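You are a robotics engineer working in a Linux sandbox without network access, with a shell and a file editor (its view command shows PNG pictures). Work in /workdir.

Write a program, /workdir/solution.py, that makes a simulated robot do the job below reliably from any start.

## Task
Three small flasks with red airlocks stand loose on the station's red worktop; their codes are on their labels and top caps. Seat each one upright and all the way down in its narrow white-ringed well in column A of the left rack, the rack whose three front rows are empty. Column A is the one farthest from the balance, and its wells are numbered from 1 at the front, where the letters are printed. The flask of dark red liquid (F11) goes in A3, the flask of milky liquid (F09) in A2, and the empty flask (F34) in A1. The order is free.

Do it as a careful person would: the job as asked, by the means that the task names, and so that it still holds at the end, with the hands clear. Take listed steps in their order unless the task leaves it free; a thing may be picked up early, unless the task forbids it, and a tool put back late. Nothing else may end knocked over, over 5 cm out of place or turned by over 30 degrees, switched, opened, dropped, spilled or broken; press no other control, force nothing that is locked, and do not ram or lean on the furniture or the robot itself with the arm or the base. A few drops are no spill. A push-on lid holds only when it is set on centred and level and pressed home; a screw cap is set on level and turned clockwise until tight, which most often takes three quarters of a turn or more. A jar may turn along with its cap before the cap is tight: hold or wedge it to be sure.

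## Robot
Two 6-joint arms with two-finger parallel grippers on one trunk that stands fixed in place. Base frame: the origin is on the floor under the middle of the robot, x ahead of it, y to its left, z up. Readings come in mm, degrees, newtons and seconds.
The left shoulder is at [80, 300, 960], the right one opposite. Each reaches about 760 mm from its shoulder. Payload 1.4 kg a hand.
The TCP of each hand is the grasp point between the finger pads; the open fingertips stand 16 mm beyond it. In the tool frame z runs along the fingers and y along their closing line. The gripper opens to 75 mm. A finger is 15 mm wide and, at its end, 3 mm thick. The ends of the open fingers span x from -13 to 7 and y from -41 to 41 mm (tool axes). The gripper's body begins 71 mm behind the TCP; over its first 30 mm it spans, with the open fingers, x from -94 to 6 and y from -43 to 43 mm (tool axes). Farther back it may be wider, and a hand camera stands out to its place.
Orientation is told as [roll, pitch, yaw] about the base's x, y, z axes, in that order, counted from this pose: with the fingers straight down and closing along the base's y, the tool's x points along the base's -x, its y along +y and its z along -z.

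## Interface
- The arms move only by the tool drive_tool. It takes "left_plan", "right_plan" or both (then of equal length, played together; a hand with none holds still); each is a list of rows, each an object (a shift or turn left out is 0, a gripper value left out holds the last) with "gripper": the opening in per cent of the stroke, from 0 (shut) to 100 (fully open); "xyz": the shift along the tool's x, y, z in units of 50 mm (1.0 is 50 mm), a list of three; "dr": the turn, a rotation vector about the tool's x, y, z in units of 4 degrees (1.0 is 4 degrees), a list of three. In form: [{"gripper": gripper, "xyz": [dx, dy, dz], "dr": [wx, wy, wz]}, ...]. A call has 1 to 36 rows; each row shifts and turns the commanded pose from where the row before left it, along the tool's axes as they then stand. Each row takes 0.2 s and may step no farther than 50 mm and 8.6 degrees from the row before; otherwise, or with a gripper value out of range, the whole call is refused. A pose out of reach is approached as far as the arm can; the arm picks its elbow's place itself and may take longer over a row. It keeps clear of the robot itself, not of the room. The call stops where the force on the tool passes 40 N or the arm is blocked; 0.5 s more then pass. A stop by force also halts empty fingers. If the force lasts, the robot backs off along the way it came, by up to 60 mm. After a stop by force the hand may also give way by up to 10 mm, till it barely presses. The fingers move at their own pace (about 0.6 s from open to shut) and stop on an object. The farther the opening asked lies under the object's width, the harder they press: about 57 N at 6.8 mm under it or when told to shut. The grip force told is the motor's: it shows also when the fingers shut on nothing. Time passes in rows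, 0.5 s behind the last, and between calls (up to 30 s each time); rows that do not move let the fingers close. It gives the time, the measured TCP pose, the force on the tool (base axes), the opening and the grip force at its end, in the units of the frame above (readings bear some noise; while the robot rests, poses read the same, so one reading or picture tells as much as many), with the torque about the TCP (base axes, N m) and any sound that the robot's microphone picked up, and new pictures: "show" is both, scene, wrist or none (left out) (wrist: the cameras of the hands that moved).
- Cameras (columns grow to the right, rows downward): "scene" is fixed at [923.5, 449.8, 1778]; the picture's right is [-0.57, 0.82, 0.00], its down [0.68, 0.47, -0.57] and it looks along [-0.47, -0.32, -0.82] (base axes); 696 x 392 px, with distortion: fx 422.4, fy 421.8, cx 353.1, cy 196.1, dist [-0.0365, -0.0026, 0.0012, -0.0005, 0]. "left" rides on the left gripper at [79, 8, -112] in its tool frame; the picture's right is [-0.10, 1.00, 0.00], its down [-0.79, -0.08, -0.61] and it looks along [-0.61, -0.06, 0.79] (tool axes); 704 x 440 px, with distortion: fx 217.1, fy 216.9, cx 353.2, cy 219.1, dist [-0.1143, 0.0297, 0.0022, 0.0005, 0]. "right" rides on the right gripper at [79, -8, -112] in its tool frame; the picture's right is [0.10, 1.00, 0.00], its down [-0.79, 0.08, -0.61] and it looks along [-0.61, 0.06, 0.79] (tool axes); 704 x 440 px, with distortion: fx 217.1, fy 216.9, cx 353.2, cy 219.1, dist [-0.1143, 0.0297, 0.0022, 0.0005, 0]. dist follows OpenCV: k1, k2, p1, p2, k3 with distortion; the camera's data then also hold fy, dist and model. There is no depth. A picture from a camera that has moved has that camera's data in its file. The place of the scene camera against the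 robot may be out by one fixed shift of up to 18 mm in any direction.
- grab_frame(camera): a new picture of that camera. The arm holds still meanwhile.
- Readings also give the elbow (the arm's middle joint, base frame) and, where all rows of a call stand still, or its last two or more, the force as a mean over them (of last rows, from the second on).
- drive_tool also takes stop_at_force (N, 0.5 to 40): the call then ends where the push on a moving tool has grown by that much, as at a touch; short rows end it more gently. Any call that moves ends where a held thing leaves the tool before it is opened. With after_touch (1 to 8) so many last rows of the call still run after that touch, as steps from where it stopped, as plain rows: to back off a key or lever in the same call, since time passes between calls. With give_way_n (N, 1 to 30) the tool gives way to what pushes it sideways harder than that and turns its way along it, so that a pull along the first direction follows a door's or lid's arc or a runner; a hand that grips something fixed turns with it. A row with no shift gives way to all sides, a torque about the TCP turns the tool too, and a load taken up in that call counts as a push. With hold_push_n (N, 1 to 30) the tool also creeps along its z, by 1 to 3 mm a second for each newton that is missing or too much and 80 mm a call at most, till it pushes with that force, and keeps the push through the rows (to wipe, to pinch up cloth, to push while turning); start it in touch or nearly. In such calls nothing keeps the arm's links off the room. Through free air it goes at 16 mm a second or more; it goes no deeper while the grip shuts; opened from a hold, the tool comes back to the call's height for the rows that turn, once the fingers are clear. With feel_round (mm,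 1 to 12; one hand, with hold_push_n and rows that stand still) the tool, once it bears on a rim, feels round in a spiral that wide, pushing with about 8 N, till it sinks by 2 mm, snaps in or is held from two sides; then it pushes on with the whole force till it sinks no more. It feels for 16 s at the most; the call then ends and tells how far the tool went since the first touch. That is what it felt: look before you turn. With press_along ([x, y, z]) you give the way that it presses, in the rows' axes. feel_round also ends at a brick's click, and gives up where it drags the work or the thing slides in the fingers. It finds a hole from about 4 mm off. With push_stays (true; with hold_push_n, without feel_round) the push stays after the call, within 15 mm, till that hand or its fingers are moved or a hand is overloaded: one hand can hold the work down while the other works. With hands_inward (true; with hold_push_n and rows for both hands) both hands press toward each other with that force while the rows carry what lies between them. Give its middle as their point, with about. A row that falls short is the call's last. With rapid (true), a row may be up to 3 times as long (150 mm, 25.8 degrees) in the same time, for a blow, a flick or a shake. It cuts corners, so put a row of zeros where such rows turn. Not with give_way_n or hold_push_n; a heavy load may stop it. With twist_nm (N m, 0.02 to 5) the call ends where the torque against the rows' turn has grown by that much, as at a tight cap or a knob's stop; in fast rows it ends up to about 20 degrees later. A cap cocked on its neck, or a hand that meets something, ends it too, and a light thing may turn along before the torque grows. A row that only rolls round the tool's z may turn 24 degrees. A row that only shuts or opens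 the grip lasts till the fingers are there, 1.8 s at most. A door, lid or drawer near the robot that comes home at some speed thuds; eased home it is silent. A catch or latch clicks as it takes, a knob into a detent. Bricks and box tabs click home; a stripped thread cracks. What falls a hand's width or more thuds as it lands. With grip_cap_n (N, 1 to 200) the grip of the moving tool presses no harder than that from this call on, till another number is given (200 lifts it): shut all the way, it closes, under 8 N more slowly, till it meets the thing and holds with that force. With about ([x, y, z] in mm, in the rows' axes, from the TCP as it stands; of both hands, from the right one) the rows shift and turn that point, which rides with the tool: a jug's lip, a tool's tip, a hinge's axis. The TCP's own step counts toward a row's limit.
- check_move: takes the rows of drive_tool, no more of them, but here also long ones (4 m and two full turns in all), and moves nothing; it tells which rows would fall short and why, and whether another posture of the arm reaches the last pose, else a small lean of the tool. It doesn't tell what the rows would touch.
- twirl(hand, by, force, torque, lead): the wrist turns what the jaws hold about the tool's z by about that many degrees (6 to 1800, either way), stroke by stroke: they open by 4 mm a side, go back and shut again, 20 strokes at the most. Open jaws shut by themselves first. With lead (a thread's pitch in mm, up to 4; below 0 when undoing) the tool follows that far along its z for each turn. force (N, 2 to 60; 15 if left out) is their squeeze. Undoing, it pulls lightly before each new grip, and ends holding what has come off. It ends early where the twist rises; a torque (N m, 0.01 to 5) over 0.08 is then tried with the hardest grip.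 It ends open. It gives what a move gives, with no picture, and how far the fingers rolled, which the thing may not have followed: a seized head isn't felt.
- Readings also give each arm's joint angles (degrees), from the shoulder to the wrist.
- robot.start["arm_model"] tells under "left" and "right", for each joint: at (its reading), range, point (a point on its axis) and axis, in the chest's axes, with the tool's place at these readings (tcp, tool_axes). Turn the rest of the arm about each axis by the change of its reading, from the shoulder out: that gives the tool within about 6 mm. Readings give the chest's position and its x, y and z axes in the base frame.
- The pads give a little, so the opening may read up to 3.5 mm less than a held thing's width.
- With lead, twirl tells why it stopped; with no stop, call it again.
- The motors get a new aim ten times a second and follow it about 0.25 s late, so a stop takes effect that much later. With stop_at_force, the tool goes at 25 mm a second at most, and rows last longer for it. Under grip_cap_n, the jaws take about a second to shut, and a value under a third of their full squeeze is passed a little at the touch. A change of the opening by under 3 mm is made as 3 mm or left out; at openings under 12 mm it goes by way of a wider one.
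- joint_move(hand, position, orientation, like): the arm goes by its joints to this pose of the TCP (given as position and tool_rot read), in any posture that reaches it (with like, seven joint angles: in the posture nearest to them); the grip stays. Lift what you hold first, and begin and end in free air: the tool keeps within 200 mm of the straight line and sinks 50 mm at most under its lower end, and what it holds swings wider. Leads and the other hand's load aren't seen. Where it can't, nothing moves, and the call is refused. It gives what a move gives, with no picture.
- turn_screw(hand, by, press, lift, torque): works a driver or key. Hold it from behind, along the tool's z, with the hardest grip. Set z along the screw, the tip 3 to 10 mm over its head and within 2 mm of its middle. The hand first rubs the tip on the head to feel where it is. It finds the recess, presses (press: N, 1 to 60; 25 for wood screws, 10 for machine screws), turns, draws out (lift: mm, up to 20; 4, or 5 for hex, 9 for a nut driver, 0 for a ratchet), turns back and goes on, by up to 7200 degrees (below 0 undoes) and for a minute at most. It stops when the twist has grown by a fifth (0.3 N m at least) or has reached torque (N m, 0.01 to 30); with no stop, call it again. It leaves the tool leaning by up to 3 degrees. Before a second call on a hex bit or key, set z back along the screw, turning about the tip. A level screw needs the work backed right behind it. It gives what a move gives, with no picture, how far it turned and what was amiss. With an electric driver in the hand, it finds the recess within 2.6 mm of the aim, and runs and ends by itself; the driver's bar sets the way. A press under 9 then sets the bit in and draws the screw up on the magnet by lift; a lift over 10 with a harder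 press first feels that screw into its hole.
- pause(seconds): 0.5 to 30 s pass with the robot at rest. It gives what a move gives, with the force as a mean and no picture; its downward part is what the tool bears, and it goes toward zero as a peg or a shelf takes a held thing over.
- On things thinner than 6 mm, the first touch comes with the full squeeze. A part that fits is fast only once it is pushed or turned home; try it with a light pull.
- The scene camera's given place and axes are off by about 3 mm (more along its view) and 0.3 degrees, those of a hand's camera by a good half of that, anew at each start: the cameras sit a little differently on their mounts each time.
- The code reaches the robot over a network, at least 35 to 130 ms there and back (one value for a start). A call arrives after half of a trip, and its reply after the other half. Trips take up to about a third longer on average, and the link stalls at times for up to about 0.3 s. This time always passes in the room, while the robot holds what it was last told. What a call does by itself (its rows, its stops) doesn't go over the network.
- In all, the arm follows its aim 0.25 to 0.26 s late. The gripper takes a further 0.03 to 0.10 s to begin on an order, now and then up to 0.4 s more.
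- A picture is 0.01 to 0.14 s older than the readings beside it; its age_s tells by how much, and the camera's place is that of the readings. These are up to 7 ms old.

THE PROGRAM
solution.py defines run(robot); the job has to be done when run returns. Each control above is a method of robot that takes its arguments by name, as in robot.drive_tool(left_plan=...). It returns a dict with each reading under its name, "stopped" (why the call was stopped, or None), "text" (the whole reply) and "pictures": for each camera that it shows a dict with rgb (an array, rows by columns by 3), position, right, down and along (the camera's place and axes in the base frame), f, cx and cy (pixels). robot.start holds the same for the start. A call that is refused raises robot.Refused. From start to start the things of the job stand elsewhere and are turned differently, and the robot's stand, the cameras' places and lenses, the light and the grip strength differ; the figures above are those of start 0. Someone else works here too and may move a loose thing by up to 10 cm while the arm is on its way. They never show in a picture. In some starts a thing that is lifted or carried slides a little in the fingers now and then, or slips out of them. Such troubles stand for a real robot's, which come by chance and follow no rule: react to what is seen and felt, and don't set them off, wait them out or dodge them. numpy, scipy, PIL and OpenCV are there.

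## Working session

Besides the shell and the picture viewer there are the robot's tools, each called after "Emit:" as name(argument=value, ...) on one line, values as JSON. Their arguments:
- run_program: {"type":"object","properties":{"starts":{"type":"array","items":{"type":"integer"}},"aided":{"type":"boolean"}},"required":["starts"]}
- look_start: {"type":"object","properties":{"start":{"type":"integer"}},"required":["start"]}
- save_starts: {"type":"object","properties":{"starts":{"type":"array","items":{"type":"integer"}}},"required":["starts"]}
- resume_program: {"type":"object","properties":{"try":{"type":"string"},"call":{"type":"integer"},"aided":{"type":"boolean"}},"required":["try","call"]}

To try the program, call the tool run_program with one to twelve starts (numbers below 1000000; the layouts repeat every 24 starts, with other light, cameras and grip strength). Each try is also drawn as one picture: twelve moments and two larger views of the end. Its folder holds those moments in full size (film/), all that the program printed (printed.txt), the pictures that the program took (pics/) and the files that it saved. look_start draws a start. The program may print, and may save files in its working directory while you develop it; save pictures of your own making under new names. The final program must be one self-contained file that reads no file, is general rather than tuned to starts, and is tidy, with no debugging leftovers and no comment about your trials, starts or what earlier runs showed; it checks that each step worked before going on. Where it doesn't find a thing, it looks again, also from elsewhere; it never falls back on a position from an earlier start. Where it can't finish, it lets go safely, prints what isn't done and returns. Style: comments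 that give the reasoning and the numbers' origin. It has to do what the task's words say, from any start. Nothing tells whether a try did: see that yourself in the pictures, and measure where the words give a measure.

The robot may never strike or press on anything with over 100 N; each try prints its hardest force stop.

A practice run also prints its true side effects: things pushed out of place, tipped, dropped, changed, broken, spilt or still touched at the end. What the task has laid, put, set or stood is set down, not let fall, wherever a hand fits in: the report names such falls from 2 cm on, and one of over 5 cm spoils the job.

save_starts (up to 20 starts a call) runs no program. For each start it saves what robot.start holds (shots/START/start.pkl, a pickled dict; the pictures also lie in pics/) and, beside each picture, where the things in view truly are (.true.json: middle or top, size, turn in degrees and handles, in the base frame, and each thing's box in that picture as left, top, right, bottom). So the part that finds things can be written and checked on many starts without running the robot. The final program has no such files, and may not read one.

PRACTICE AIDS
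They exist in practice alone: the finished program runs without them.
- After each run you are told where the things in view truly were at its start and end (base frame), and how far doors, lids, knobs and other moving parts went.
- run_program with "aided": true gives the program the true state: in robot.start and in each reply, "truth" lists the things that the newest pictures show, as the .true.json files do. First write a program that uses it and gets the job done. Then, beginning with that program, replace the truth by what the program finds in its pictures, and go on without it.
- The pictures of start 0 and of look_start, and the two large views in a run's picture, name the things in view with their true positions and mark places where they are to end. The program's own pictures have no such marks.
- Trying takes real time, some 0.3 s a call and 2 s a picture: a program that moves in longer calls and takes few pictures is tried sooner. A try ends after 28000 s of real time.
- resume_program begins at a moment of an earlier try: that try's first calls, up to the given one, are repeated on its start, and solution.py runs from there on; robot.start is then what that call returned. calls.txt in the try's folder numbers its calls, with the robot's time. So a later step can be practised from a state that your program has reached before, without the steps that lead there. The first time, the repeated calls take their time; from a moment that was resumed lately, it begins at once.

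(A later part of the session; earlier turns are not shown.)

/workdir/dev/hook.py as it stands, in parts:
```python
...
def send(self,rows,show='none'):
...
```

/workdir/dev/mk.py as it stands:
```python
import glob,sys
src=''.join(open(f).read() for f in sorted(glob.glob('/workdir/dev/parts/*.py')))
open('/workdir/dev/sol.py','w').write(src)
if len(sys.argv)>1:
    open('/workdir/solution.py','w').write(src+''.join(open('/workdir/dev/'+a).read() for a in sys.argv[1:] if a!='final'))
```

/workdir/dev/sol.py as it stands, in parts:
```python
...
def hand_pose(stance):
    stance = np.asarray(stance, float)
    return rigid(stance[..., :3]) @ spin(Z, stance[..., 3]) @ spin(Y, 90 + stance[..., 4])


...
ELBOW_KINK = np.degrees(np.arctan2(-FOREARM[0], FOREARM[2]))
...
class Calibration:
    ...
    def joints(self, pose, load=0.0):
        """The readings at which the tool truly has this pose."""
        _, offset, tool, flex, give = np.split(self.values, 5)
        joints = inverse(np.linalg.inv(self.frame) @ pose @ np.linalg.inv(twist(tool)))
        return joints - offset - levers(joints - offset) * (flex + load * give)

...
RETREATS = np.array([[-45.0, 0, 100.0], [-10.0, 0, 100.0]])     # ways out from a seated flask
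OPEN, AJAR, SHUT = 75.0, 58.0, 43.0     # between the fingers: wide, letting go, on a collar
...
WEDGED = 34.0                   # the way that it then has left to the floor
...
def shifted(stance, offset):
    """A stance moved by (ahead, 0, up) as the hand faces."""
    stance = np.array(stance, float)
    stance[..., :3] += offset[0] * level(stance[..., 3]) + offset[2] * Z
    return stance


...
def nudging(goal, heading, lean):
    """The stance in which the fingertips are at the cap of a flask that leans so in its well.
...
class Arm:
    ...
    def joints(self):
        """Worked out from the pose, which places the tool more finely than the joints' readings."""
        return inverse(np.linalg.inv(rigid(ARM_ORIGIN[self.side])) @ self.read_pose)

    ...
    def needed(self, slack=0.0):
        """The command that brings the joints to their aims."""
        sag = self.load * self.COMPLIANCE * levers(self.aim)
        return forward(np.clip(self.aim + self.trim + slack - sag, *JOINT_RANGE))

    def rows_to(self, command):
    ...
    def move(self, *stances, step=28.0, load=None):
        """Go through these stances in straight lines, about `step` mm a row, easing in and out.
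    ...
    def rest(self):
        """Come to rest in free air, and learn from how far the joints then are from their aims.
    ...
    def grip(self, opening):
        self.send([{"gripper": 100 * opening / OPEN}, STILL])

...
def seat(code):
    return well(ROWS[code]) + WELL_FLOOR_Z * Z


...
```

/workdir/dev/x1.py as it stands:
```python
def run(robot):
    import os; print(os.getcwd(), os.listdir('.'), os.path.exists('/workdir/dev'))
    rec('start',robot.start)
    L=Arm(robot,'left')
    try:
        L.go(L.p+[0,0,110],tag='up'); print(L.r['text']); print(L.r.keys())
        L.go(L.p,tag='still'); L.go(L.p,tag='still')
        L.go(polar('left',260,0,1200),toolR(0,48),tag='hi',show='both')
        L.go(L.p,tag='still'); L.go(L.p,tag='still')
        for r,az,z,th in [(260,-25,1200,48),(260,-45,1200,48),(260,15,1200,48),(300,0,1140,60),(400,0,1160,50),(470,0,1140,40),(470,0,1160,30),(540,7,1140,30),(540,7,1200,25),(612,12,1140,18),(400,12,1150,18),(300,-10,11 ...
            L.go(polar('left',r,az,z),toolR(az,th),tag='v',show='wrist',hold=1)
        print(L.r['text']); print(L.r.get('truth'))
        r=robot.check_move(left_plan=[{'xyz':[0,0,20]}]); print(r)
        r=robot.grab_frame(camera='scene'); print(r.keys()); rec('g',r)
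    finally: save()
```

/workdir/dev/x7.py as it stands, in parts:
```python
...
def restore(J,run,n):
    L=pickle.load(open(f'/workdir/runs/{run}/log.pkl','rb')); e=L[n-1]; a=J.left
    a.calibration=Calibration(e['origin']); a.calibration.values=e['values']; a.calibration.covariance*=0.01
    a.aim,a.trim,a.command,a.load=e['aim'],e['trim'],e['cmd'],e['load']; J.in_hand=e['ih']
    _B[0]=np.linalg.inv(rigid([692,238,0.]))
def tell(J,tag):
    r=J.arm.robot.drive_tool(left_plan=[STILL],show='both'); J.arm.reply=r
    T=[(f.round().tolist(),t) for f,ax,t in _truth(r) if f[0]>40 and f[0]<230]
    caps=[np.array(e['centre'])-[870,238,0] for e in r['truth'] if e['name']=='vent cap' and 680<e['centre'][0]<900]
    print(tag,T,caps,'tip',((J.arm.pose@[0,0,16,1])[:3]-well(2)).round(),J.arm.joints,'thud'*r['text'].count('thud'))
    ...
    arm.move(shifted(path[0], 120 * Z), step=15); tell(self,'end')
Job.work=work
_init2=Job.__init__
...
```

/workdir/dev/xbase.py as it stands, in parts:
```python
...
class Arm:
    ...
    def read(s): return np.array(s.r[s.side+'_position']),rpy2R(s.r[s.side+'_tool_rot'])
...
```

```bash
cd /workdir; cat dev/parts/6_job.py
```

```text
# -------------------------------------------------------------------------------------- the job

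# Posts, as Arm.post takes them, high enough to pass over any flask.
PARK = (260, 0, 1200, 48)
RACK_POSTS = {"left": [PARK, (400, 0, 1200, 40), (300, 20, 1200, 45, -15), (400, -20, 1200, 40, 20)],
              "right": [(490, 38, 1210, 30), (520, 25, 1190, 26), (440, 45, 1220, 33, -10)]}
CLEAR_Z = 1180.0                # from this height on, the whole hand is over the caps

# What body_colour gives for each flask, and how much that varies with the light.
COLOURS = {"F11": (-0.55, 0.35), "F09": (0.52, 0.75), "F34": (0.5, 0.49)}
COLOUR_SPREAD = np.array([0.2, 0.06])
CAPS = {"F11": (16.1, 206.5, 228.0), "F09": (16.1, 211.5, 233.0), "F34": (16.1, 205.5, 227.0)}
WEIGHTS = {"F11": 3.3, "F09": 3.3, "F34": 1.7}      # newtons, from the arm's sag
ENTRY = 22.0                    # a foot is aimed this far into a well; on the plate it then bears 4 N
SEATED = 6.0                    # a flask on its floor is measured up to 2 mm high, one on a port 20 mm
SEEN = 0.15                     # measure_flask's hue is over 0.2 on a flask and near 0 beside it
DETOUR = 6.0                    # the cost of handling a flask once more
SPARE_SPOTS = grid((-280, -340), (-130, 60), 50, TABLE_Z)   # well inside the worktop's edges


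def seat(code):
    return well(ROWS[code]) + WELL_FLOOR_Z * Z


class Job:
    def __init__(self, robot):
        self.left, self.right = Arm(robot, "left"), Arm(robot, "right")
        self.arm = self.left    # the arm at work; the other one is parked
        self.loose = {}         # the feet of the flasks on the worktop, by code
        self.seated = {}        # and of those in their wells
        self.done = set()       # the codes of those that were seen all the way down
        self.held = None        # the code of the flask in the hand,
        self.in_hand = None     # its pose in the tool's frame
        self.way_back = None    # and the move that would stand it back where it was

    def feet(self, but=None):
        return [foot for code, foot in {**self.loose, **self.seated}.items() if code != but]

    # Getting about

    def start(self):
        """Raise both hands, which start beside the worktop, over the flasks; find the rack."""
        for arm in (self.right, self.left):
            arm.move(shifted(arm.stance, 110 * Z))
            outward = arm.stance[:2] - ARM_ORIGIN[arm.side][:2]
            arm.move(arm.post(PARK[0], np.degrees(np.arctan2(outward[1], outward[0])), *PARK[2:]))
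        self.left.calibrate(RACK_POSTS["left"])
        # The calibration has to be best where the arm reaches out over column A.
        toward = carry(np.linalg.inv(self.left.calibration.frame), well(2)[None])[0]
        for reach, height, pitch in ((430, 1170, 40), (530, 1145, 30)):
            self.travel(self.left.post(reach, np.degrees(np.arctan2(toward[1], toward[0])), height, pitch))
            self.left.look()
        across = np.subtract(ARM_ORIGIN["right"], ARM_ORIGIN["left"])
        self.right.calibration = Calibration(self.left.calibration.frame @ rigid(across))

    def travel(self, goal):
        balls = np.r_[hand_balls(SHUT), flask_balls(self.in_hand)] if self.held else hand_balls(OPEN)
        self.arm.move(*plan_route(self.arm, goal, balls, self.feet(self.held), bool(self.held)))
        self.arm.rest()

    def use(self, arm):
        if arm is not self.arm:
            self.travel(self.arm.post(*PARK))
            self.arm = arm
            if not arm.calibration.sightings:
                arm.calibrate(RACK_POSTS[arm.side])

    # Finding and choosing

    def survey(self):
        """Find and name the flasks that are still loose, looking from new places until it is sure."""
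        def misfit(code, foot, colour):
            moved = code in self.loose and np.linalg.norm(foot - self.loose[code]) > 25
            return 3 * moved + (0 if colour is None else np.linalg.norm((colour - COLOURS[code]) / COLOUR_SPREAD))

        def others(foot):
            return [other for other in feet if other is not foot] + list(self.seated.values())

        self.use(self.left)
        codes = [code for code in ROWS if code not in self.seated]
        tops, body = (COLLAR[1], CAP[2]), (-10, COLLAR[2])
        feet = unsure = list(self.loose.values())
        views, unnamed = [], []
        for _ in range(12):
            wishes = [(3, grid(*WORKTOP, 45, TABLE_Z), tops, [])] * (len(feet) < len(codes))
            wishes += [(1, foot[None], tops, others(foot)) for foot in unsure]
            wishes += [(1, foot[None], body, others(foot)) for foot in unnamed]
            self.travel(plan_look(self.left, wishes, views, self.feet()))
            views.append(self.left.look())
            found = [(foot, matches) for foot, matches in spot_flasks(views, grid(*WORKTOP, 4, TABLE_Z), len(codes))
                     if (matches ** 2).sum() > 0.16]        # clutter gives 0.12 at most
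            feet = [foot for foot, _ in found]
            # One view alone leaves a flask's distance open by a centimetre.
            unsure = [foot for foot, matches in found if (matches > 0.3).sum() < 2 and len(views) < 6]
            colours = [body_colour(views, foot, others(foot)) for foot in feet]
            ranking = sorted((sum(map(misfit, names, feet, colours)), names)
                             for names in itertools.permutations(codes, len(feet)))
            named = len(ranking) == 1 or ranking[1][0] - ranking[0][0] > 2.5
            unnamed = [] if named else [foot for foot, colour in zip(feet, colours) if colour is None] or feet
            if len(feet) == len(codes) and named and not unsure:
                break
        self.loose = dict(zip(ranking[0][1], feet))
        if not named:
            raise Trouble("the loose flasks cannot be told apart")

    def spare_spots(self, code):
        return [spot for spot in SPARE_SPOTS
                if all(np.linalg.norm(spot - foot) > 130 for foot in self.feet(code))]

    def plan(self, code, goal):
        """The next flask to move so that this one gets to its goal, and the move; or None.

        If it is too far for the left arm or hemmed in, it or its neighbour is first stood elsewhere.
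        """
        def seating(loose):
            others = [foot for other, foot in {**loose, **self.seated}.items() if other != code]
            return plan_move(self.left, loose[code], goal, others)

        move = seating(self.loose)
        best = move.cost, code, move
        for arm, moved in [(self.right, code)] + [(self.left, other) for other in self.loose]:
            for spot in self.spare_spots(moved):
                if best[0] < DETOUR + 2:
                    break
                cost = DETOUR + np.linalg.norm(spot - self.loose[moved]) / 300 + seating({**self.loose, moved: spot}).cost
                if cost < best[0]:
                    move = plan_move(arm, self.loose[moved], spot, self.feet(moved))
                    best = min(best, (cost + move.cost, moved, move), key=lambda option: option[0])
        return best[1:] if best[0] < IMPOSSIBLE else None

    # Taking and holding

    def grasp(self, code, foot, hold, heading, pitch):
        """Come down on the collar of the flask at `foot`, looking on the way, and shut the fingers.

        Gives where the foot was found.
        """
        def stance(share):
            return shifted(np.r_[foot, heading, pitch], hold + share * HOVER)

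        def measure(view, reach, parts):
            pose, hue = measure_flask(view, rigid(foot) @ spin(Z, heading), reach, parts)
            if hue < SEEN:
                raise Trouble(f"{code} is not where it was")
            return pose[:3, 3]

        arm = self.arm
        self.travel(stance(1))
        view = arm.look()
        (foot, match), = spot_flasks([view], grid(foot[:2] - 24, foot[:2] + 24, 2, foot[2]), 1)
        if match[0] < 0.25:
            raise Trouble(f"{code} is not where it was")
        foot = measure(view, (22, 4, 2), (CAPS[code], COLLAR))
        arm.move(stance(0.5), step=15)
        arm.rest()
        foot = measure(arm.look(), (8, 6, 3), (CAPS[code], COLLAR))
        for tolerance in (3.5, 3.5, 4.5, 5.5):
            arm.move(stance(0), step=12)
            arm.rest()
            foot = measure(arm.look(), (5, 6, 4), (COLLAR,))
            if np.abs((arm.pose[:3, 3] - stance(0)[:3]) @ spin(Z, heading)[:3, :3]).max() < tolerance:
                break
            arm.move(stance(0.3), step=12)
        else:
            raise Trouble(f"the hand does not settle at {code}")
        arm.grip(SHUT + 8)          # in two steps, so that the fingers do not knock the flask
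        arm.grip(0)
        if abs(arm.width - SHUT) > 3:
            arm.grip(OPEN)
            raise Trouble(f"the fingers have not shut on the collar of {code}")
        # The fingers bring the flask to their middle and set it square to their closing line.
        collar = carry(np.linalg.inv(arm.pose), foot[None] + GRIP_HEIGHT * Z)[0]
        self.in_hand = rigid(collar * [1, 0, 1]) @ spin(Y, -90 - stance_of(arm.pose)[4]) @ rigid(-GRIP_HEIGHT * Z)
        self.held = code
        return foot

    def check_hold(self):
        """See that the flask is still held, and follow it if it has slid in the fingers."""
        view = self.arm.look()
        if self.arm.width < 15:     # narrower than any part of a flask
            code, self.held = self.held, None
            raise Trouble(f"{code} has slipped out of the hand")
        for reach in (12, 50):
            pose, hue = measure_flask(view, view.tool @ self.in_hand, (0, 2, reach), (COLLAR,))
            if hue > SEEN:
                self.in_hand = np.linalg.inv(view.tool) @ pose
                return

    def holding(self, foot, heading):
        return carrying(self.arm, self.in_hand, foot, heading)[0]

    @property
    def foot(self):
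        """Where the held flask's foot is, or would be if it did not lean."""
        return carry(self.arm.pose @ self.in_hand, RIM[None])[0] - spin(Z, self.arm.stance[3])[:3, :3] @ RIM

    @property
    def over_rack(self):
        return (np.abs(self.foot[:2] - FURNITURE[1, :2]) < FURNITURE[1, 2:4]).all()

    def lift(self):
        """Raise the held flask clear of the worktop or the rack.

        The wrist gives way under a pull, which jams a flask in its well unless it is led outward.
        """
        lead, height = (5, PLATE_Z + CARRY_GAP) if self.over_rack else (0, TABLE_Z + LIFT)
        rise = max(height - (hand_pose(self.arm.stance) @ self.in_hand)[2, 3], 0)
        self.arm.move(shifted(self.arm.stance, (lead, 0, rise)), step=8, load=WEIGHTS[self.held])
        self.check_hold()

    # Putting

    def enter(self, mouth, heading):
        """Lower the foot into the mouth of a well; tells whether it went in."""
        with contextlib.suppress(Trouble):  # the sag may be taken for a block; the foot's height tells
            self.arm.move(self.holding(mouth + 8 * Z, heading), self.holding(mouth - ENTRY * Z, heading), step=7)
        for radius in (3, 5):       # a foot that has caught on the ring's chamfer is stirred in
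            if not PLATE_Z - ENTRY / 2 < self.foot[2] < PLATE_Z - 1:
                break
            circle = radius * level(heading + np.arange(180, 541, 45.0)) - ENTRY * Z
            self.arm.move(*[self.holding(mouth + offset, heading) for offset in circle], step=3)
        return self.foot[2] < PLATE_Z - ENTRY / 2

    def lower(self, foot, heading):
        """Lower the flask to stand here and hand its weight over; gives how far above it stays."""
        self.arm.move(self.holding(foot - 4 * Z, heading), step=7)
        self.arm.move(self.arm.stance, load=0.0)
        self.check_hold()
        return self.foot[2] - foot[2]

    def find_mouth(self, move):
        """Carry the flask to its well and get its foot in.

        A foot that is pressed on the rim slides away from the arm, so it is aimed a little short.
        A well takes it from about 6 mm off; the further tries lie around the first at that distance.
        """
        ahead, aside = level(move.heading), level(move.heading + 90)
        mouth = np.r_[move.goal[:2], PLATE_Z]
        self.travel(self.holding(mouth - 3 * ahead + CARRY_GAP * Z, move.heading))
        for back, left in ((3, 0), (8, 0), (5, 6), (5, -6), (-3, 0), (14, 0)):
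            self.check_hold()
            spot = mouth - back * ahead + left * aside
            if self.enter(spot, move.heading):
                return
            self.arm.move(self.holding(spot + CARRY_GAP * Z, move.heading), step=10)
            self.arm.rest()
        raise Trouble(f"{self.held} does not go into its well")

    def bed(self, move):
        """Lower the flask to the floor of its well.

        Its side port may come down on a neighbour's; a turn takes it past.
        """
        for turn in (0, 15, -15, 30, -30):
            foot, heading = move.goal - 2 * level(move.heading), move.heading + turn
            gap, margin = leeway(self.arm, self.holding(foot, heading), hand_balls(AJAR), self.feet(self.held))
            if (turn == 0 or gap > SAFE_GAP and margin > 0) and self.lower(foot, heading) < SEATED:
                return
        raise Trouble(f"{self.held} sticks in its well")

    def release(self, way_out):
        """Open only a little while the fingers are beside the flask, and draw back."""
        self.held = None
        self.arm.grip(AJAR)
        self.arm.move(shifted(self.arm.stance, way_out), step=12)
        self.arm.grip(OPEN)
        self.arm.rest()

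    def set_down(self, move):
        """Stand the held flask on the worktop; the next survey checks on it."""
        self.travel(self.holding(move.goal + LIFT * Z, move.heading))
        self.check_hold()
        if self.lower(move.goal, move.heading) > 2 * SEATED:
            raise Trouble(f"{self.held} does not reach the worktop")
        self.loose[self.held] = move.goal
        self.release(move.retreat)

    def inspect(self, code):
        """Tells whether a flask is seen upright in its well, and notes whether it is all the way down."""
        views = []
        for _ in range(4):
            if views:
                wish = 1, seat(code)[None], (COLLAR[1], CAP[2]), self.feet(code)
                self.travel(plan_look(self.arm, [wish], views, self.feet()))
            views.append(self.arm.look())
            pose, hue = measure_flask(views[-1], rigid(seat(code) + 10 * Z), (5, 5, 16), (CAPS[code], COLLAR))
            if hue > SEEN:
                self.seated[code] = pose[:3, 3]
                if pose[2, 3] < WELL_FLOOR_Z + SEATED:
                    self.done.add(code)
                return True
        return False

    def insert(self, code, move):
        """Seat the held flask; if it then is seen to stand too high, take it again and go on."""
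        self.find_mouth(move)
        for again in range(3):
            if again:
                self.grasp(code, self.seated[code], move.hold, move.heading, move.grasp[4])
            self.bed(move)
            self.loose.pop(code, None)
            self.seated[code] = seat(code)
            self.release(move.retreat)
            if not self.inspect(code):
                raise Trouble(f"{code} is not seen upright in its well")
            if code in self.done:
                return

    def tip_in(self, code, move):
        """Leave the held flask leaning in the mouth of its well, and right it with the shut
        fingertips, which reach 3 cm farther than a grip does."""
        arm = self.arm
        self.find_mouth(move)
        self.lower(move.goal, move.heading)
        lean = carrying(arm, self.in_hand, move.goal, move.heading)[1]
        self.loose.pop(code)
        self.seated[code] = move.goal - GRIP_HEIGHT * np.sin(np.radians(lean)) * level(move.heading)
        self.release(move.retreat)
        arc = np.array([nudging(move.goal, move.heading, lean) for lean in np.arange(60, 8, -0.5)])
        for bend in (12, 8, 4):     # the straighter the elbow, the less exact the hand's height
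            path = arc[arm.calibration.joints(hand_pose(arc))[:, 2] > ELBOW_KINK + bend]
            self.travel(shifted(path[0], 120 * Z))
            arm.move(path[0], step=12)
            arm.grip(0)
            arm.move(*path, step=10)
            arm.rest()
            arm.move(*path[::-1], shifted(path[0], 120 * Z), step=15)
            arm.grip(OPEN)
            if self.inspect(code):
                return
        raise Trouble(f"{code} stays leaning in its well")

    # The whole

    def step(self, code):
        """Move one flask on the way to seating this one; tells whether there was a move to make."""
        self.survey()
        plan = code in self.loose and (self.plan(code, seat(code)) or self.plan(code, seat(code) + WEDGED * Z))
        if not plan:
            print(f"{code} is not found, or it or its well is out of reach")
            return False
        moved, move = plan
        self.use(move.arm)
        foot = self.grasp(moved, self.loose[moved], move.hold, *move.grasp[3:])
        self.way_back = move._replace(goal=foot, heading=move.grasp[3], retreat=HOVER)
        self.lift()
        if move.goal[2] == TABLE_Z:
            self.set_down(move)
        elif move.goal[2] == WELL_FLOOR_Z:
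            self.insert(code, move)
        else:
            self.tip_in(code, move)
        return True

    def recover(self):
        """Stand a held flask back where it came from, and raise the hand over the flasks."""
        if self.held:
            self.seated.pop(self.held, None)
            self.lift()
            self.set_down(self.way_back)
        rise = CLEAR_Z - self.arm.stance[2]
        if rise > 0:
            self.arm.move(shifted(self.arm.stance, HOVER * min(rise / HOVER[2], 1)), step=12)
        self.arm.grip(OPEN)

    def work(self):
        self.start()
        # From the back to the front, so that no seated flask is in the way of the next one.
        troubled = False
        for code in sorted(ROWS, key=ROWS.get, reverse=True):
            for _ in range(7):
                try:
                    if troubled:
                        self.recover()
                    troubled = False
                    if code in self.seated or not self.step(code):
                        break
                except Trouble as trouble:
                    print(trouble)
                    troubled = True
        if troubled:
            self.recover()
        self.travel(self.arm.post(*PARK))

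    def let_go(self):
        """The last resort with a flask in the hand: lower it till something bears it, and leave it."""
        with contextlib.suppress(Trouble):
            self.lower(np.r_[self.foot[:2], WELL_FLOOR_Z if self.over_rack else TABLE_Z], self.arm.stance[3])
        with contextlib.suppress(Trouble):
            self.release(HOVER)


def run(robot):
    job = Job(robot)
    try:
        job.work()
    except Trouble as trouble:
        print(trouble)
    if job.held:
        job.let_go()
    for code, row in ROWS.items():
        print(f"{code} is seated in A{row + 1}" if code in job.done else f"NOT DONE: {code} in A{row + 1}")
```

```bash
cd /workdir/dev; python - <<'E'
s=open('x7.py').read()
i=s.index("def work(self):"); j=s.index("Job.work=work")
s=s[:i]+'''import os
def linear(self,*stances,step):
    corners = np.array([self.stance, *stances])
    lengths = np.linalg.norm(np.diff(corners, axis=0)[:,:3], axis=1) + 1e-6
    marks = np.r_[0, np.cumsum(lengths)] / lengths.sum()
    times = np.linspace(0, 1, int(round(lengths.sum() / step)) + 1)[1:]
    path = np.stack([np.interp(times, marks, column) for column in corners.T], 1)
    rows, way, last = [], np.zeros(6), self.joints
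    for self.aim in self.calibration.joints(hand_pose(path)):
        sliding = np.abs(self.aim - last) > self.JUMP
        way, last = np.where(sliding, np.sign(self.aim - last), way), np.where(sliding, self.aim, last)
        rows += self.rows_to(self.needed(way * self.SLACK))
    print('rows',len(rows),len(path)); self.send(rows)
def work(self):
    n=len([d for d in os.listdir('/workdir/runs') if d[:3].isdigit() and int(d[:3])>38])
    PARS=[(10,18),(25,18),(42,18),(42,14)]
    step,bend=PARS[(n-N0)%len(PARS)]; print('n',n,'step',step,'bend',bend)
    restore(self,'033_start23',78); arm=self.arm
    arm.grip(AJAR)
    arm.move(shifted(arm.stance,RETREATS[0]),step=12); arm.grip(OPEN); arm.rest()
    arc=np.array([nudging(seat('F11')+WEDGED*Z,-4,o) for o in np.arange(60,8,-.5)]); path = arc[arm.calibration.joints(hand_pose(arc))[:, 2] > ELBOW_KINK + bend]
    arm.move(shifted(path[0],120*Z)); arm.rest(); arm.move(path[0],step=12); arm.grip(20); tell(self,'shut')
    try: linear(arm,*path,step=step)
    except Trouble as t: print(t)
    tell(self,'pushed')
    try: arm.move(shifted(path[0], 120 * Z), step=15)
    except Trouble as t: print(t)
    tell(self,'end')
N0=0
'''+s[j:]
open('x8.py','w').write(s)
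E
cd ..; python dev/mk.py hook.py x8.py; ls runs | tail -8
```

```text
031_start23
032_start0
033_start23
034_start23
035_start23
036_start23
037_start23
038_start23
```

Emit:
resume_program(try="033_start23", call=79, aided=true)

```text
start 23: the program ran to its end; ended at 156 s after 16 calls; force stops 0; side effects: none; picture: runs/039_start23/film.png
truly, at the start (base frame, mm): small fermentation flask middle [493.0, -96.0, 939.0], turned -173.0 degrees; small fermentation flask middle [396.0, 157.0, 939.0], turned 23.0 degrees; small fermentation flask middle [461.0, 296.0, 939.0], turned 152.0 degrees; left rack well A1 top [692.0, 238.0, 893.0], turned -90.0 degrees; airlock middle [456.0, 286.0, 1041.0], turned 152.0 degrees; vent cap middle [456.0, 286.0, 1076.0], turned 152.0 degrees; airlock middle [494.0, -107.0, 1041.0], turned -173.0 degrees; airlock middle [392.0, 167.0, 1044.0], turned 23.0 degrees; vent cap middle [494.0, -107.0, 1077.0], turned -173.0 degrees; left coolant valve middle [670.0, 382.0, 890.0], turned to 0.0 degrees (shut 0.0, open 90.0); vent cap middle [392.0, 167.0, 1082.0], turned 23.0 degrees; balance test key middle [683.0, -491.0, 928.0], slid to -0.0 (shut 0.0, open 2.0); balance log key middle [680.0, -520.0, 916.0], slid to -0.0 (shut 0.0, open 2.0); left rack cable middle [760.0, 352.0, 907.0]; balance middle [795.0, -410.0, 920.0], turned -90.0 degrees
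truly, at the end (base frame, mm): small fermentation flask middle [864.0, 246.0, 972.0], turned -136.0 degrees; small fermentation flask middle [396.0, 157.0, 939.0], turned 23.0 degrees; small fermentation flask middle [478.0, 53.0, 939.0], turned 127.0 degrees; vent cap middle [872.0, 238.0, 1110.0], turned -136.0 degrees; airlock middle [872.0, 238.0, 1074.0], turned -136.0 degrees; vent cap middle [959.0, 237.0, 1113.0], turned 113.0 degrees; left rack cable middle [760.0, 352.0, 907.0]; vent cap middle [469.0, 46.0, 1076.0], turned 127.0 degrees; airlock middle [959.0, 237.0, 1076.0], turned 113.0 degrees; vent cap middle [392.0, 167.0, 1082.0], turned 23.0 degrees; left coolant valve middle [670.0, 382.0, 890.0], turned to 0.0 degrees (shut 0.0, open 90.0); vent cap middle [960.0, 150.0, 1110.0], turned 108.0 degrees; airlock middle [469.0, 46.0, 1041.0], turned 127.0 degrees; airlock middle [960.0, 150.0, 1074.0], turned 108.0 degrees; airlock middle [392.0, 167.0, 1044.0], turned 23.0 degrees; vent cap middle [959.0, 61.0, 1113.0], turned 109.0 degrees
truly, parts that move: left coolant valve turns from 0 (shut) to 90 (open) degrees: 0 at the start, 0 to 0 on the way, 0 at the end; balance test key slides from 0 (shut) to 2 (open) mm: -0 at the start, -0 to -0 on the way, -0 at the end; balance log key slides from 0 (shut) to 2 (open) mm: -0 at the start, -0 to -0 on the way, -0 at the end
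n 1 step 25 bend 18
shut [([196.0, 3.0, 936.0], 47)] [array([-142.,    3., 1091.])] tip [-186.   12. 1053.] [ -4.7  32.8  89.6 -25.4  -0.9   0.5] 
rows 6 6
pushed [([179.0, 0.0, 893.0], 0)] [array([   2.,    0., 1110.])] tip [ -70.    6. 1109.] [ -4.4  67.8  31.8 -21.   -0.8   0.6] 
end [([179.0, 0.0, 893.0], 0)] [array([   2.,    0., 1110.])] tip [-186.   14. 1167.] [-4.4 30.1 66.6  1.  -0.7  0.7] 
NOT DONE: F11 in A3
NOT DONE: F09 in A2
NOT DONE: F34 in A1
```

Emit:
resume_program(try="033_start23", call=79, aided=true)

```text
start 23: the program ran to its end; ended at 156 s after 17 calls; force stops 0; side effects: none; picture: runs/040_start23/film.png
truly, at the start (base frame, mm): small fermentation flask middle [493.0, -96.0, 939.0], turned -173.0 degrees; small fermentation flask middle [396.0, 157.0, 939.0], turned 23.0 degrees; small fermentation flask middle [461.0, 296.0, 939.0], turned 152.0 degrees; left rack well A1 top [692.0, 238.0, 893.0], turned -90.0 degrees; airlock middle [456.0, 286.0, 1041.0], turned 152.0 degrees; vent cap middle [456.0, 286.0, 1076.0], turned 152.0 degrees; airlock middle [494.0, -107.0, 1041.0], turned -173.0 degrees; airlock middle [392.0, 167.0, 1044.0], turned 23.0 degrees; vent cap middle [494.0, -107.0, 1077.0], turned -173.0 degrees; left coolant valve middle [670.0, 382.0, 890.0], turned to 0.0 degrees (shut 0.0, open 90.0); vent cap middle [392.0, 167.0, 1082.0], turned 23.0 degrees; balance test key middle [683.0, -491.0, 928.0], slid to -0.0 (shut 0.0, open 2.0); balance log key middle [680.0, -520.0, 916.0], slid to -0.0 (shut 0.0, open 2.0); left rack cable middle [760.0, 352.0, 907.0]; balance middle [795.0, -410.0, 920.0], turned -90.0 degrees
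truly, at the end (base frame, mm): small fermentation flask middle [863.0, 246.0, 972.0], turned -135.0 degrees; small fermentation flask middle [396.0, 157.0, 939.0], turned 23.0 degrees; small fermentation flask middle [478.0, 53.0, 939.0], turned 127.0 degrees; vent cap middle [871.0, 238.0, 1110.0], turned -135.0 degrees; airlock middle [871.0, 238.0, 1074.0], turned -135.0 degrees; left rack cable middle [760.0, 352.0, 907.0]; vent cap middle [959.0, 237.0, 1113.0], turned 113.0 degrees; vent cap middle [469.0, 46.0, 1076.0], turned 127.0 degrees; vent cap middle [392.0, 167.0, 1082.0], turned 23.0 degrees; airlock middle [959.0, 237.0, 1076.0], turned 113.0 degrees; left coolant valve middle [670.0, 382.0, 890.0], turned to 0.0 degrees (shut 0.0, open 90.0); vent cap middle [960.0, 150.0, 1110.0], turned 108.0 degrees; airlock middle [469.0, 46.0, 1041.0], turned 127.0 degrees; airlock middle [392.0, 167.0, 1044.0], turned 23.0 degrees; airlock middle [960.0, 150.0, 1074.0], turned 108.0 degrees; vent cap middle [959.0, 61.0, 1113.0], turned 109.0 degrees
truly, parts that move: left coolant valve turns from 0 (shut) to 90 (open) degrees: 0 at the start, 0 to 0 on the way, 0 at the end; balance test key slides from 0 (shut) to 2 (open) mm: -0 at the start, -0 to -0 on the way, -0 at the end; balance log key slides from 0 (shut) to 2 (open) mm: -0 at the start, -0 to -0 on the way, -0 at the end
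n 2 step 42 bend 18
shut [([196.0, 2.0, 934.0], 47)] [array([-142.,    4., 1091.])] tip [-185.   13. 1056.] [ -4.6  32.8  88.8 -24.8  -0.6   0.7] 
rows 5 3
pushed [([179.0, 0.0, 893.0], 0)] [array([   1.,    0., 1110.])] tip [ -68.    5. 1101.] [ -4.4  68.6  31.4 -20.8  -0.6   0.7] 
end [([179.0, 0.0, 893.0], 0)] [array([   1.,    0., 1110.])] tip [-187.   14. 1163.] [-4.3 29.9 67.4  0.9 -0.3  0.8] 
NOT DONE: F11 in A3
NOT DONE: F09 in A2
NOT DONE: F34 in A1
```

```bash
cd /workdir; sed -i 's/PARS=\[.*/PARS=[(10,18)]/' dev/x8.py; python dev/mk.py hook.py x8.py
```

```text
(no output)
```

Emit:
resume_program(try="033_start23", call=79, aided=true)

```text
start 23: the program ran to its end; ended at 158 s after 17 calls; force stops 0; side effects: none; picture: runs/041_start23/film.png
truly, at the start (base frame, mm): small fermentation flask middle [493.0, -96.0, 939.0], turned -173.0 degrees; small fermentation flask middle [396.0, 157.0, 939.0], turned 23.0 degrees; small fermentation flask middle [461.0, 296.0, 939.0], turned 152.0 degrees; left rack well A1 top [692.0, 238.0, 893.0], turned -90.0 degrees; airlock middle [456.0, 286.0, 1041.0], turned 152.0 degrees; vent cap middle [456.0, 286.0, 1076.0], turned 152.0 degrees; airlock middle [494.0, -107.0, 1041.0], turned -173.0 degrees; airlock middle [392.0, 167.0, 1044.0], turned 23.0 degrees; vent cap middle [494.0, -107.0, 1077.0], turned -173.0 degrees; left coolant valve middle [670.0, 382.0, 890.0], turned to 0.0 degrees (shut 0.0, open 90.0); vent cap middle [392.0, 167.0, 1082.0], turned 23.0 degrees; balance test key middle [683.0, -491.0, 928.0], slid to -0.0 (shut 0.0, open 2.0); balance log key middle [680.0, -520.0, 916.0], slid to -0.0 (shut 0.0, open 2.0); left rack cable middle [760.0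, 352.0, 907.0]; balance middle [795.0, -410.0, 920.0], turned -90.0 degrees
truly, at the end (base frame, mm): small fermentation flask middle [864.0, 246.0, 972.0], turned -135.0 degrees; small fermentation flask middle [396.0, 157.0, 939.0], turned 23.0 degrees; small fermentation flask middle [478.0, 53.0, 939.0], turned 127.0 degrees; vent cap middle [872.0, 238.0, 1110.0], turned -135.0 degrees; airlock middle [872.0, 238.0, 1074.0], turned -135.0 degrees; left rack cable middle [760.0, 352.0, 907.0]; vent cap middle [959.0, 237.0, 1113.0], turned 113.0 degrees; left coolant valve middle [670.0, 382.0, 890.0], turned to 0.0 degrees (shut 0.0, open 90.0); vent cap middle [469.0, 46.0, 1076.0], turned 127.0 degrees; airlock middle [959.0, 237.0, 1076.0], turned 113.0 degrees; vent cap middle [392.0, 167.0, 1082.0], turned 23.0 degrees; vent cap middle [960.0, 150.0, 1110.0], turned 108.0 degrees; airlock middle [469.0, 46.0, 1041.0], turned 127.0 degrees; airlock middle [392.0, 167.0, 1044.0], turned 23.0 degrees; airlock middle [960.0, 150.0, 1074.0], turned 108.0 degrees; vent cap middle [959.0, 61.0, 1113.0], turned 109.0 degrees
truly, parts that move: left coolant valve turns from 0 (shut) to 90 (open) degrees: 0 at the start, 0 to 0 on the way, 0 at the end; balance test key slides from 0 (shut) to 2 (open) mm: -0 at the start, -0 to -0 on the way, -0 at the end; balance log key slides from 0 (shut) to 2 (open) mm: -0 at the start, -0 to -0 on the way, -0 at the end
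n 3 step 10 bend 18
shut [([196.0, 3.0, 936.0], 47)] [array([-142.,    3., 1091.])] tip [-185.   14. 1053.] [ -4.5  33.   89.  -25.   -0.6   0.8] 
rows 14 14
pushed [([180.0, 0.0, 893.0], 0)] [array([   2.,    0., 1110.])] tip [ -72.    6. 1121.] [ -4.4  67.5  31.4 -21.9  -0.7   0.7] 
end [([180.0, 0.0, 893.0], 0)] [array([   2.,    0., 1110.])] tip [-187.   14. 1156.] [-4.3 30.  68.1  0.6 -0.4  0.7] 
NOT DONE: F11 in A3
NOT DONE: F09 in A2
NOT DONE: F34 in A1
```

```bash
cd /workdir/dev; cat t25.py; cat t15.py; cat parts/3_flasks.py; grep -h -A1 "inspect n1" ../runs/02[34]*/dbg.txt | grep -c . ; grep -h -A3 "inspect n1" ../runs/02[34]*/dbg.txt | grep measure_flask | cut -c1-110 | head -40
```

```text
from t10 import *
import pickle
class B(A):
    post=Arm.post
for run,idx in (('031_start23',-1),('026_start23',30)):
    L=pickle.load(open(f'../runs/{run}/log.pkl','rb')); e=L[idx]; l=23
    J=Job.__new__(Job); J.left=B('left',l); J.right=B('right',l); J.left.side='left'; J.right.side='right'; J.loose=truefl(l); J.seated={}; out=[]; t=time.time()
    J.left.calibration=Calibration(e['origin']); J.left.calibration.values=e['values']
    for code in ('F11','F09','F34'):
        for _ in range(4):
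            t=time.time()
            k,m=J.plan(code,seat(code)) or J.plan(code,seat(code)+WEDGED*Z) or (0,None)
            if m is None:
                print(code,'imp',plan_move(J.left,J.loose[code],seat(code)+WEDGED*Z,[]).cost,time.time()-t); break
            ih=spin(Y,-90-m.grasp[4])@rigid(-m.hold); s,lean=carrying(J.left,ih,m.goal,m.heading)
            print(m.arm.side,k,round(m.cost,1),m.grasp,m.goal,m.heading,lean,s,time.time()-t)
            if m.goal[2]>900:
                line=np.array([nudging(m.goal,m.heading,o) for o in np.arange(60,8,-.5)]); b=J.left.calibration.joints(hand_pose(line))[:,2]-ELBOW_KINK
                print([(hand_pose(line[b>k][-1])@[0,0,16,1])[:3]-m.goal*[1,1,0] for k in (12,8,4)],leeway(J.left,line[::10],hand_balls(0),J.feet(k)),leeway(J.left,s,hand_balls(SHUT),J.feet(k)))
            if m.goal[2]==TABLE_Z: J.loose[k]=m.goal
            else: J.seated[k]=seat(k); del J.loose[k]; break
# Job.plan on all layouts
from t10 import *
class B(A):
    post=Arm.post
for l in map(int,sys.argv[1:]) if sys.argv[1:] else range(24):
    J=Job.__new__(Job); J.left=B('left',l); J.right=B('right',l); J.left.side='left'; J.right.side='right'; J.loose=truefl(l); J.seated={}; out=[]; t=time.time()
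    for code in ('F11','F09','F34'):
        for _ in range(4):
            k,m=J.plan(code,seat(code)) or J.plan(code,seat(code)+WEDGED*Z) or (0,None)
            if m is None: out.append(f'{code} imp'); break
            out.append(f'{m.arm.side[0]} {k} c{m.cost:.1f} th{m.grasp[4]:.0f}'+(f' ->{m.goal[:2]}' if m.goal[2]==TABLE_Z else ' slide'*int(m.goal[2]>900)))
            if m.goal[2]==TABLE_Z: J.loose[k]=m.goal
            else: J.seated[k]=seat(k); del J.loose[k]; break
    print(l,' | '.join(out),'t%.0f'%(time.time()-t))

def facing(view, feet, spots):
    """Pixels of spots (toward the camera, to the side, up) on flasks with their feet here."""
    toward = unit((view.eye - feet) * [1, 1, 0])[:, None]
    spots = np.asarray(spots, float)
    return view.project(feet[:, None] + spots[:, :1] * toward + spots[:, 1:2] * np.cross(Z, toward)
                        + spots[:, 2:] * Z)


def flask_match(view, feet, crimson):
    """From 0 to about 0.5: a crimson cap and collar with grey glass between, and less red beside."""
    def mean(*spots):
        pixels, inside = facing(view, feet, spots)
        return np.where(inside.all(1), sample(crimson, pixels).mean(1), np.nan)

    cap = mean((13, -8, 221), (16, 0, 217), (16, 0, 225), (13, 8, 221))
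    collar = mean((17, -14, 153), (22, 0, 145), (22, 0, 161), (17, 14, 153))
    glass = mean((13, -5, 190), (14, 0, 180), (14, 0, 198), (13, 5, 190))
    beside = mean((0, -24, 221), (0, 24, 221), (-16, 0, 244), (0, -30, 153), (0, 30, 153))
    return np.nan_to_num(np.maximum(np.minimum(cap, collar) - 0.7 * np.maximum(glass, 0) - 0.7 * beside, 0))


def spot_flasks(views, feet, count):
    """The best `count` of these possible places of a flask, as (foot, match in each view).

    A flask that is found uses up its pixels, so that lines of sight which cross elsewhere find
    nothing more.
    """
    maps = [view.crimson.copy() for view in views]
    found = []
    for _ in range(count):
        matches = np.array([flask_match(view, feet, image) for view, image in zip(views, maps)])
        best = np.argmax((matches ** 2).sum(0))
        found.append((feet[best], matches[:, best]))
        for view, image in zip(views, maps):
            for radius, *heights in (CAP, COLLAR):
                rim = feet[best] + (radius + 1) * level(np.arange(0, 360, 30.0))
                pixels, inside = view.project(np.concatenate([rim + h * Z for h in heights]))
                if inside.any():
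                    cv2.fillConvexPoly(image, cv2.convexHull(np.int32(pixels.round())), 0.2)
        feet = feet[np.linalg.norm(feet - feet[best], axis=1) > 2 * BODY[0]]
    return found


def grid(low, high, step, height):
    xs, ys = (np.arange(a, b + 0.1, step) for a, b in zip(low, high))
    return np.array([(x, y, height) for x in xs for y in ys])


def drum_outline(eye, radius, bottom, top):
    """Outline of an upright drum on the z axis, seen from `eye`: points, and the way inward."""
    bearing = np.degrees(np.arctan2(eye[1], eye[0]))
    graze = np.degrees(np.arccos(radius / np.hypot(*eye[:2])))
    edges = [[radius * side + height * Z, -side]
             for side in level(bearing + np.array([-graze, graze]))
             for height in np.linspace(bottom + 3, top - 3, 10)]
    # A top that is seen from above is crimson up to its far rim; an underside looks grey.
    for height, inward, rim in ((bottom, Z, 0), (top, -Z, 180 if eye[2] > top else 0)):
        edges += [[radius * side + height * Z, inward] for side in level(bearing + rim + np.linspace(-60, 60, 12))]
    return np.swapaxes(edges, 0, 1)


def measure_flask(view, pose, reach, parts):
    """Fit the outline of these crimson parts of a flask that is expected at this pose.

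    It is looked for within `reach` along the pose's three axes.  Gives the pose found and how
    much more crimson the outline's inside is than its outside: about 0.4 for a true fit.
    """
    eye = carry(np.linalg.inv(pose), view.eye[None])[0]
    points, inward = np.concatenate([drum_outline(eye, *part) for part in parts], 1)
    pixel = np.linalg.norm(points - eye, axis=1, keepdims=True) / view.focal[0]
    # The hue tells the right edges from others, but it fades before the glossy sides end.  The
    # step in colour places them; it lies a little inside, as the bright side bleeds over it.
    best, reach = np.zeros(3), np.asarray(reach, float)
    for span, step in ((reach, 1.0), (np.minimum(reach, 0.9), 0.3)):
        shifts = best + np.array(list(itertools.product(*(np.arange(-half, half + 0.01, step) for half in span))))

        def inside(image, depth):
            return sample(image, view.project(carry(pose, points + depth * pixel * inward + shifts[:, None]))[0])

        hue = (np.minimum(inside(view.crimson, 4), 0.5) - np.maximum(inside(view.crimson, -2), 0)).mean(1)
        edge = np.sqrt(np.linalg.norm(inside(view.rgb, 1.1) - inside(view.rgb, -0.5), axis=2)).mean(1)
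        index = np.argmax(edge + (8 if step == 1 else 2) * hue - 0.3 * ((shifts / (reach + 0.1)) ** 2).sum(1))
        best = shifts[index]
    return pose @ rigid(best), hue[index]


def body_colour(views, foot, others):
    """A flask's lower body as (its red against its collar's, green against red), or None if hidden."""
    spots = [(27, side, up) for side in (-12, -6, 0, 6, 12) for up in (16, 26, 36, 46)]
    colours = []
    for view in views:
        sight = view.eye - (foot + 30 * Z)
        line = foot + 30 * Z + np.outer(np.linspace(0.05, 1, 40), sight)
        pixels, inside = facing(view, foot[None], spots)
        collar, collar_inside = facing(view, foot[None], [(20, side, GRIP_HEIGHT) for side in (-8, 0, 8)])
        if inside.all() and collar_inside.all() and distances(line, others).min() > 0:
            red, green, _ = np.median(sample(view.rgb, pixels[0]), 0)
            colours.append([np.log((red + 1) / np.median(sample(view.red, collar))), green / (red + 1)])
    return np.median(colours, 0) if colours else None

107
      measure_flask [178.6  -1.  893. ] change [  0.6  -1.  -10.    0.    0.    0. ] share 0.31
      measure_flask [ 88.7  -1.4 893.3] change [-0.3 -1.4 -9.7  0.   0.   0. ] share 0.33
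      measure_flask [ -0.7  -2.6 892.7] change [ -0.7  -2.6 -10.3   0.    0.    0. ] share 0.32
      measure_flask [178.9  -0.6 892.7] change [  0.9  -0.6 -10.3   0.    0.    0. ] share 0.32
      measure_flask [ 89.4  -1.7 893.3] change [ 0.4 -1.7 -9.7  0.   0.   0. ] share 0.35
      measure_flask [ -0.7  -3.  893. ] change [ -0.7  -3.  -10.    0.    0.    0. ] share 0.34
      measure_flask [178.4  -0.4 893.3] change [ 0.4 -0.4 -9.7  0.   0.   0. ] share 0.33
      measure_flask [ 89.9  -0.3 892.7] change [  0.9  -0.3 -10.3   0.    0.    0. ] share 0.35
      measure_flask [ -2.3  -2.7 892.3] change [ -2.3  -2.7 -10.7   0.    0.    0. ] share 0.35
      measure_flask [178.   -0.7 892.3] change [  0.   -0.7 -10.7   0.    0.    0. ] share 0.31
      measure_flask [ 91.    1.  893.3] change [ 2.   1.  -9.7  0.   0.   0. ] share 0.35
      measure_flask [ -0.   -0.4 892.3] change [ -0.   -0.4 -10.7   0.    0.    0. ] share 0.36
      measure_flask [179.6  -1.7 892.7] change [  1.6  -1.7 -10.3   0.    0.    0. ] share 0.30
      measure_flask [ 89.9  -1.9 893.4] change [ 0.9 -1.9 -9.6  0.   0.   0. ] share 0.36
      measure_flask [  1.7  -2.4 893. ] change [  1.7  -2.4 -10.    0.    0.    0. ] share 0.34
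      measure_flask [179.   -0.7 893. ] change [  1.   -0.7 -10.    0.    0.    0. ] share 0.30
      measure_flask [ 88.6  -1.3 894. ] change [-0.4 -1.3 -9.   0.   0.   0. ] share 0.35
      measure_flask [  0.3   0.7 893.7] change [ 0.3  0.7 -9.3  0.   0.   0. ] share 0.34
      measure_flask [176.3  -0.3 892.6] change [ -1.7  -0.3 -10.4   0.    0.    0. ] share 0.34
      measure_flask [ 88.1  -2.1 893.3] change [-0.9 -2.1 -9.7  0.   0.   0. ] share 0.36
      measure_flask [ -1.7  -0.6 893. ] change [ -1.7  -0.6 -10.    0.    0.    0. ] share 0.35
      measure_flask [179.3  -0.7 892.7] change [  1.3  -0.7 -10.3   0.    0.    0. ] share 0.34
      measure_flask [ 90.3  -0.7 893. ] change [  1.3  -0.7 -10.    0.    0.    0. ] share 0.33
      measure_flask [ -0.1   0.7 892.7] change [ -0.1   0.7 -10.3   0.    0.    0. ] share 0.33
      measure_flask [178.6  -1.3 893. ] change [  0.6  -1.3 -10.    0.    0.    0. ] share 0.31
      measure_flask [ 90.7  -0.7 893.3] change [ 1.7 -0.7 -9.7  0.   0.   0. ] share 0.36
      measure_flask [ -1.    1.3 893.3] change [-1.   1.3 -9.7  0.   0.   0. ] share 0.33
      measure_flask [178.7  -0.4 893.3] change [ 0.7 -0.4 -9.7  0.   0.   0. ] share 0.32
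      measure_flask [ 90.9  -0.3 893.7] change [ 1.9 -0.3 -9.3  0.   0.   0. ] share 0.35
      measure_flask [  0.9  -0.6 893.4] change [ 0.9 -0.6 -9.6  0.   0.   0. ] share 0.34
      measure_flask [178.9  -1.6 892.7] change [  0.9  -1.6 -10.3   0.    0.    0. ] share 0.32
      measure_flask [ 88.3  -2.6 892.7] change [ -0.7  -2.6 -10.3   0.    0.    0. ] share 0.34
      measure_flask [ -1.3  -1.1 893. ] change [ -1.3  -1.1 -10.    0.    0.    0. ] share 0.33
      measure_flask [179.6  -1.  893.3] change [ 1.6 -1.  -9.7  0.   0.   0. ] share 0.35
      measure_flask [ 90.1   0.3 893.3] change [ 1.1  0.3 -9.7  0.   0.   0. ] share 0.33
      measure_flask [  1.7   0.3 893.3] change [ 1.7  0.3 -9.7  0.   0.   0. ] share 0.36
```

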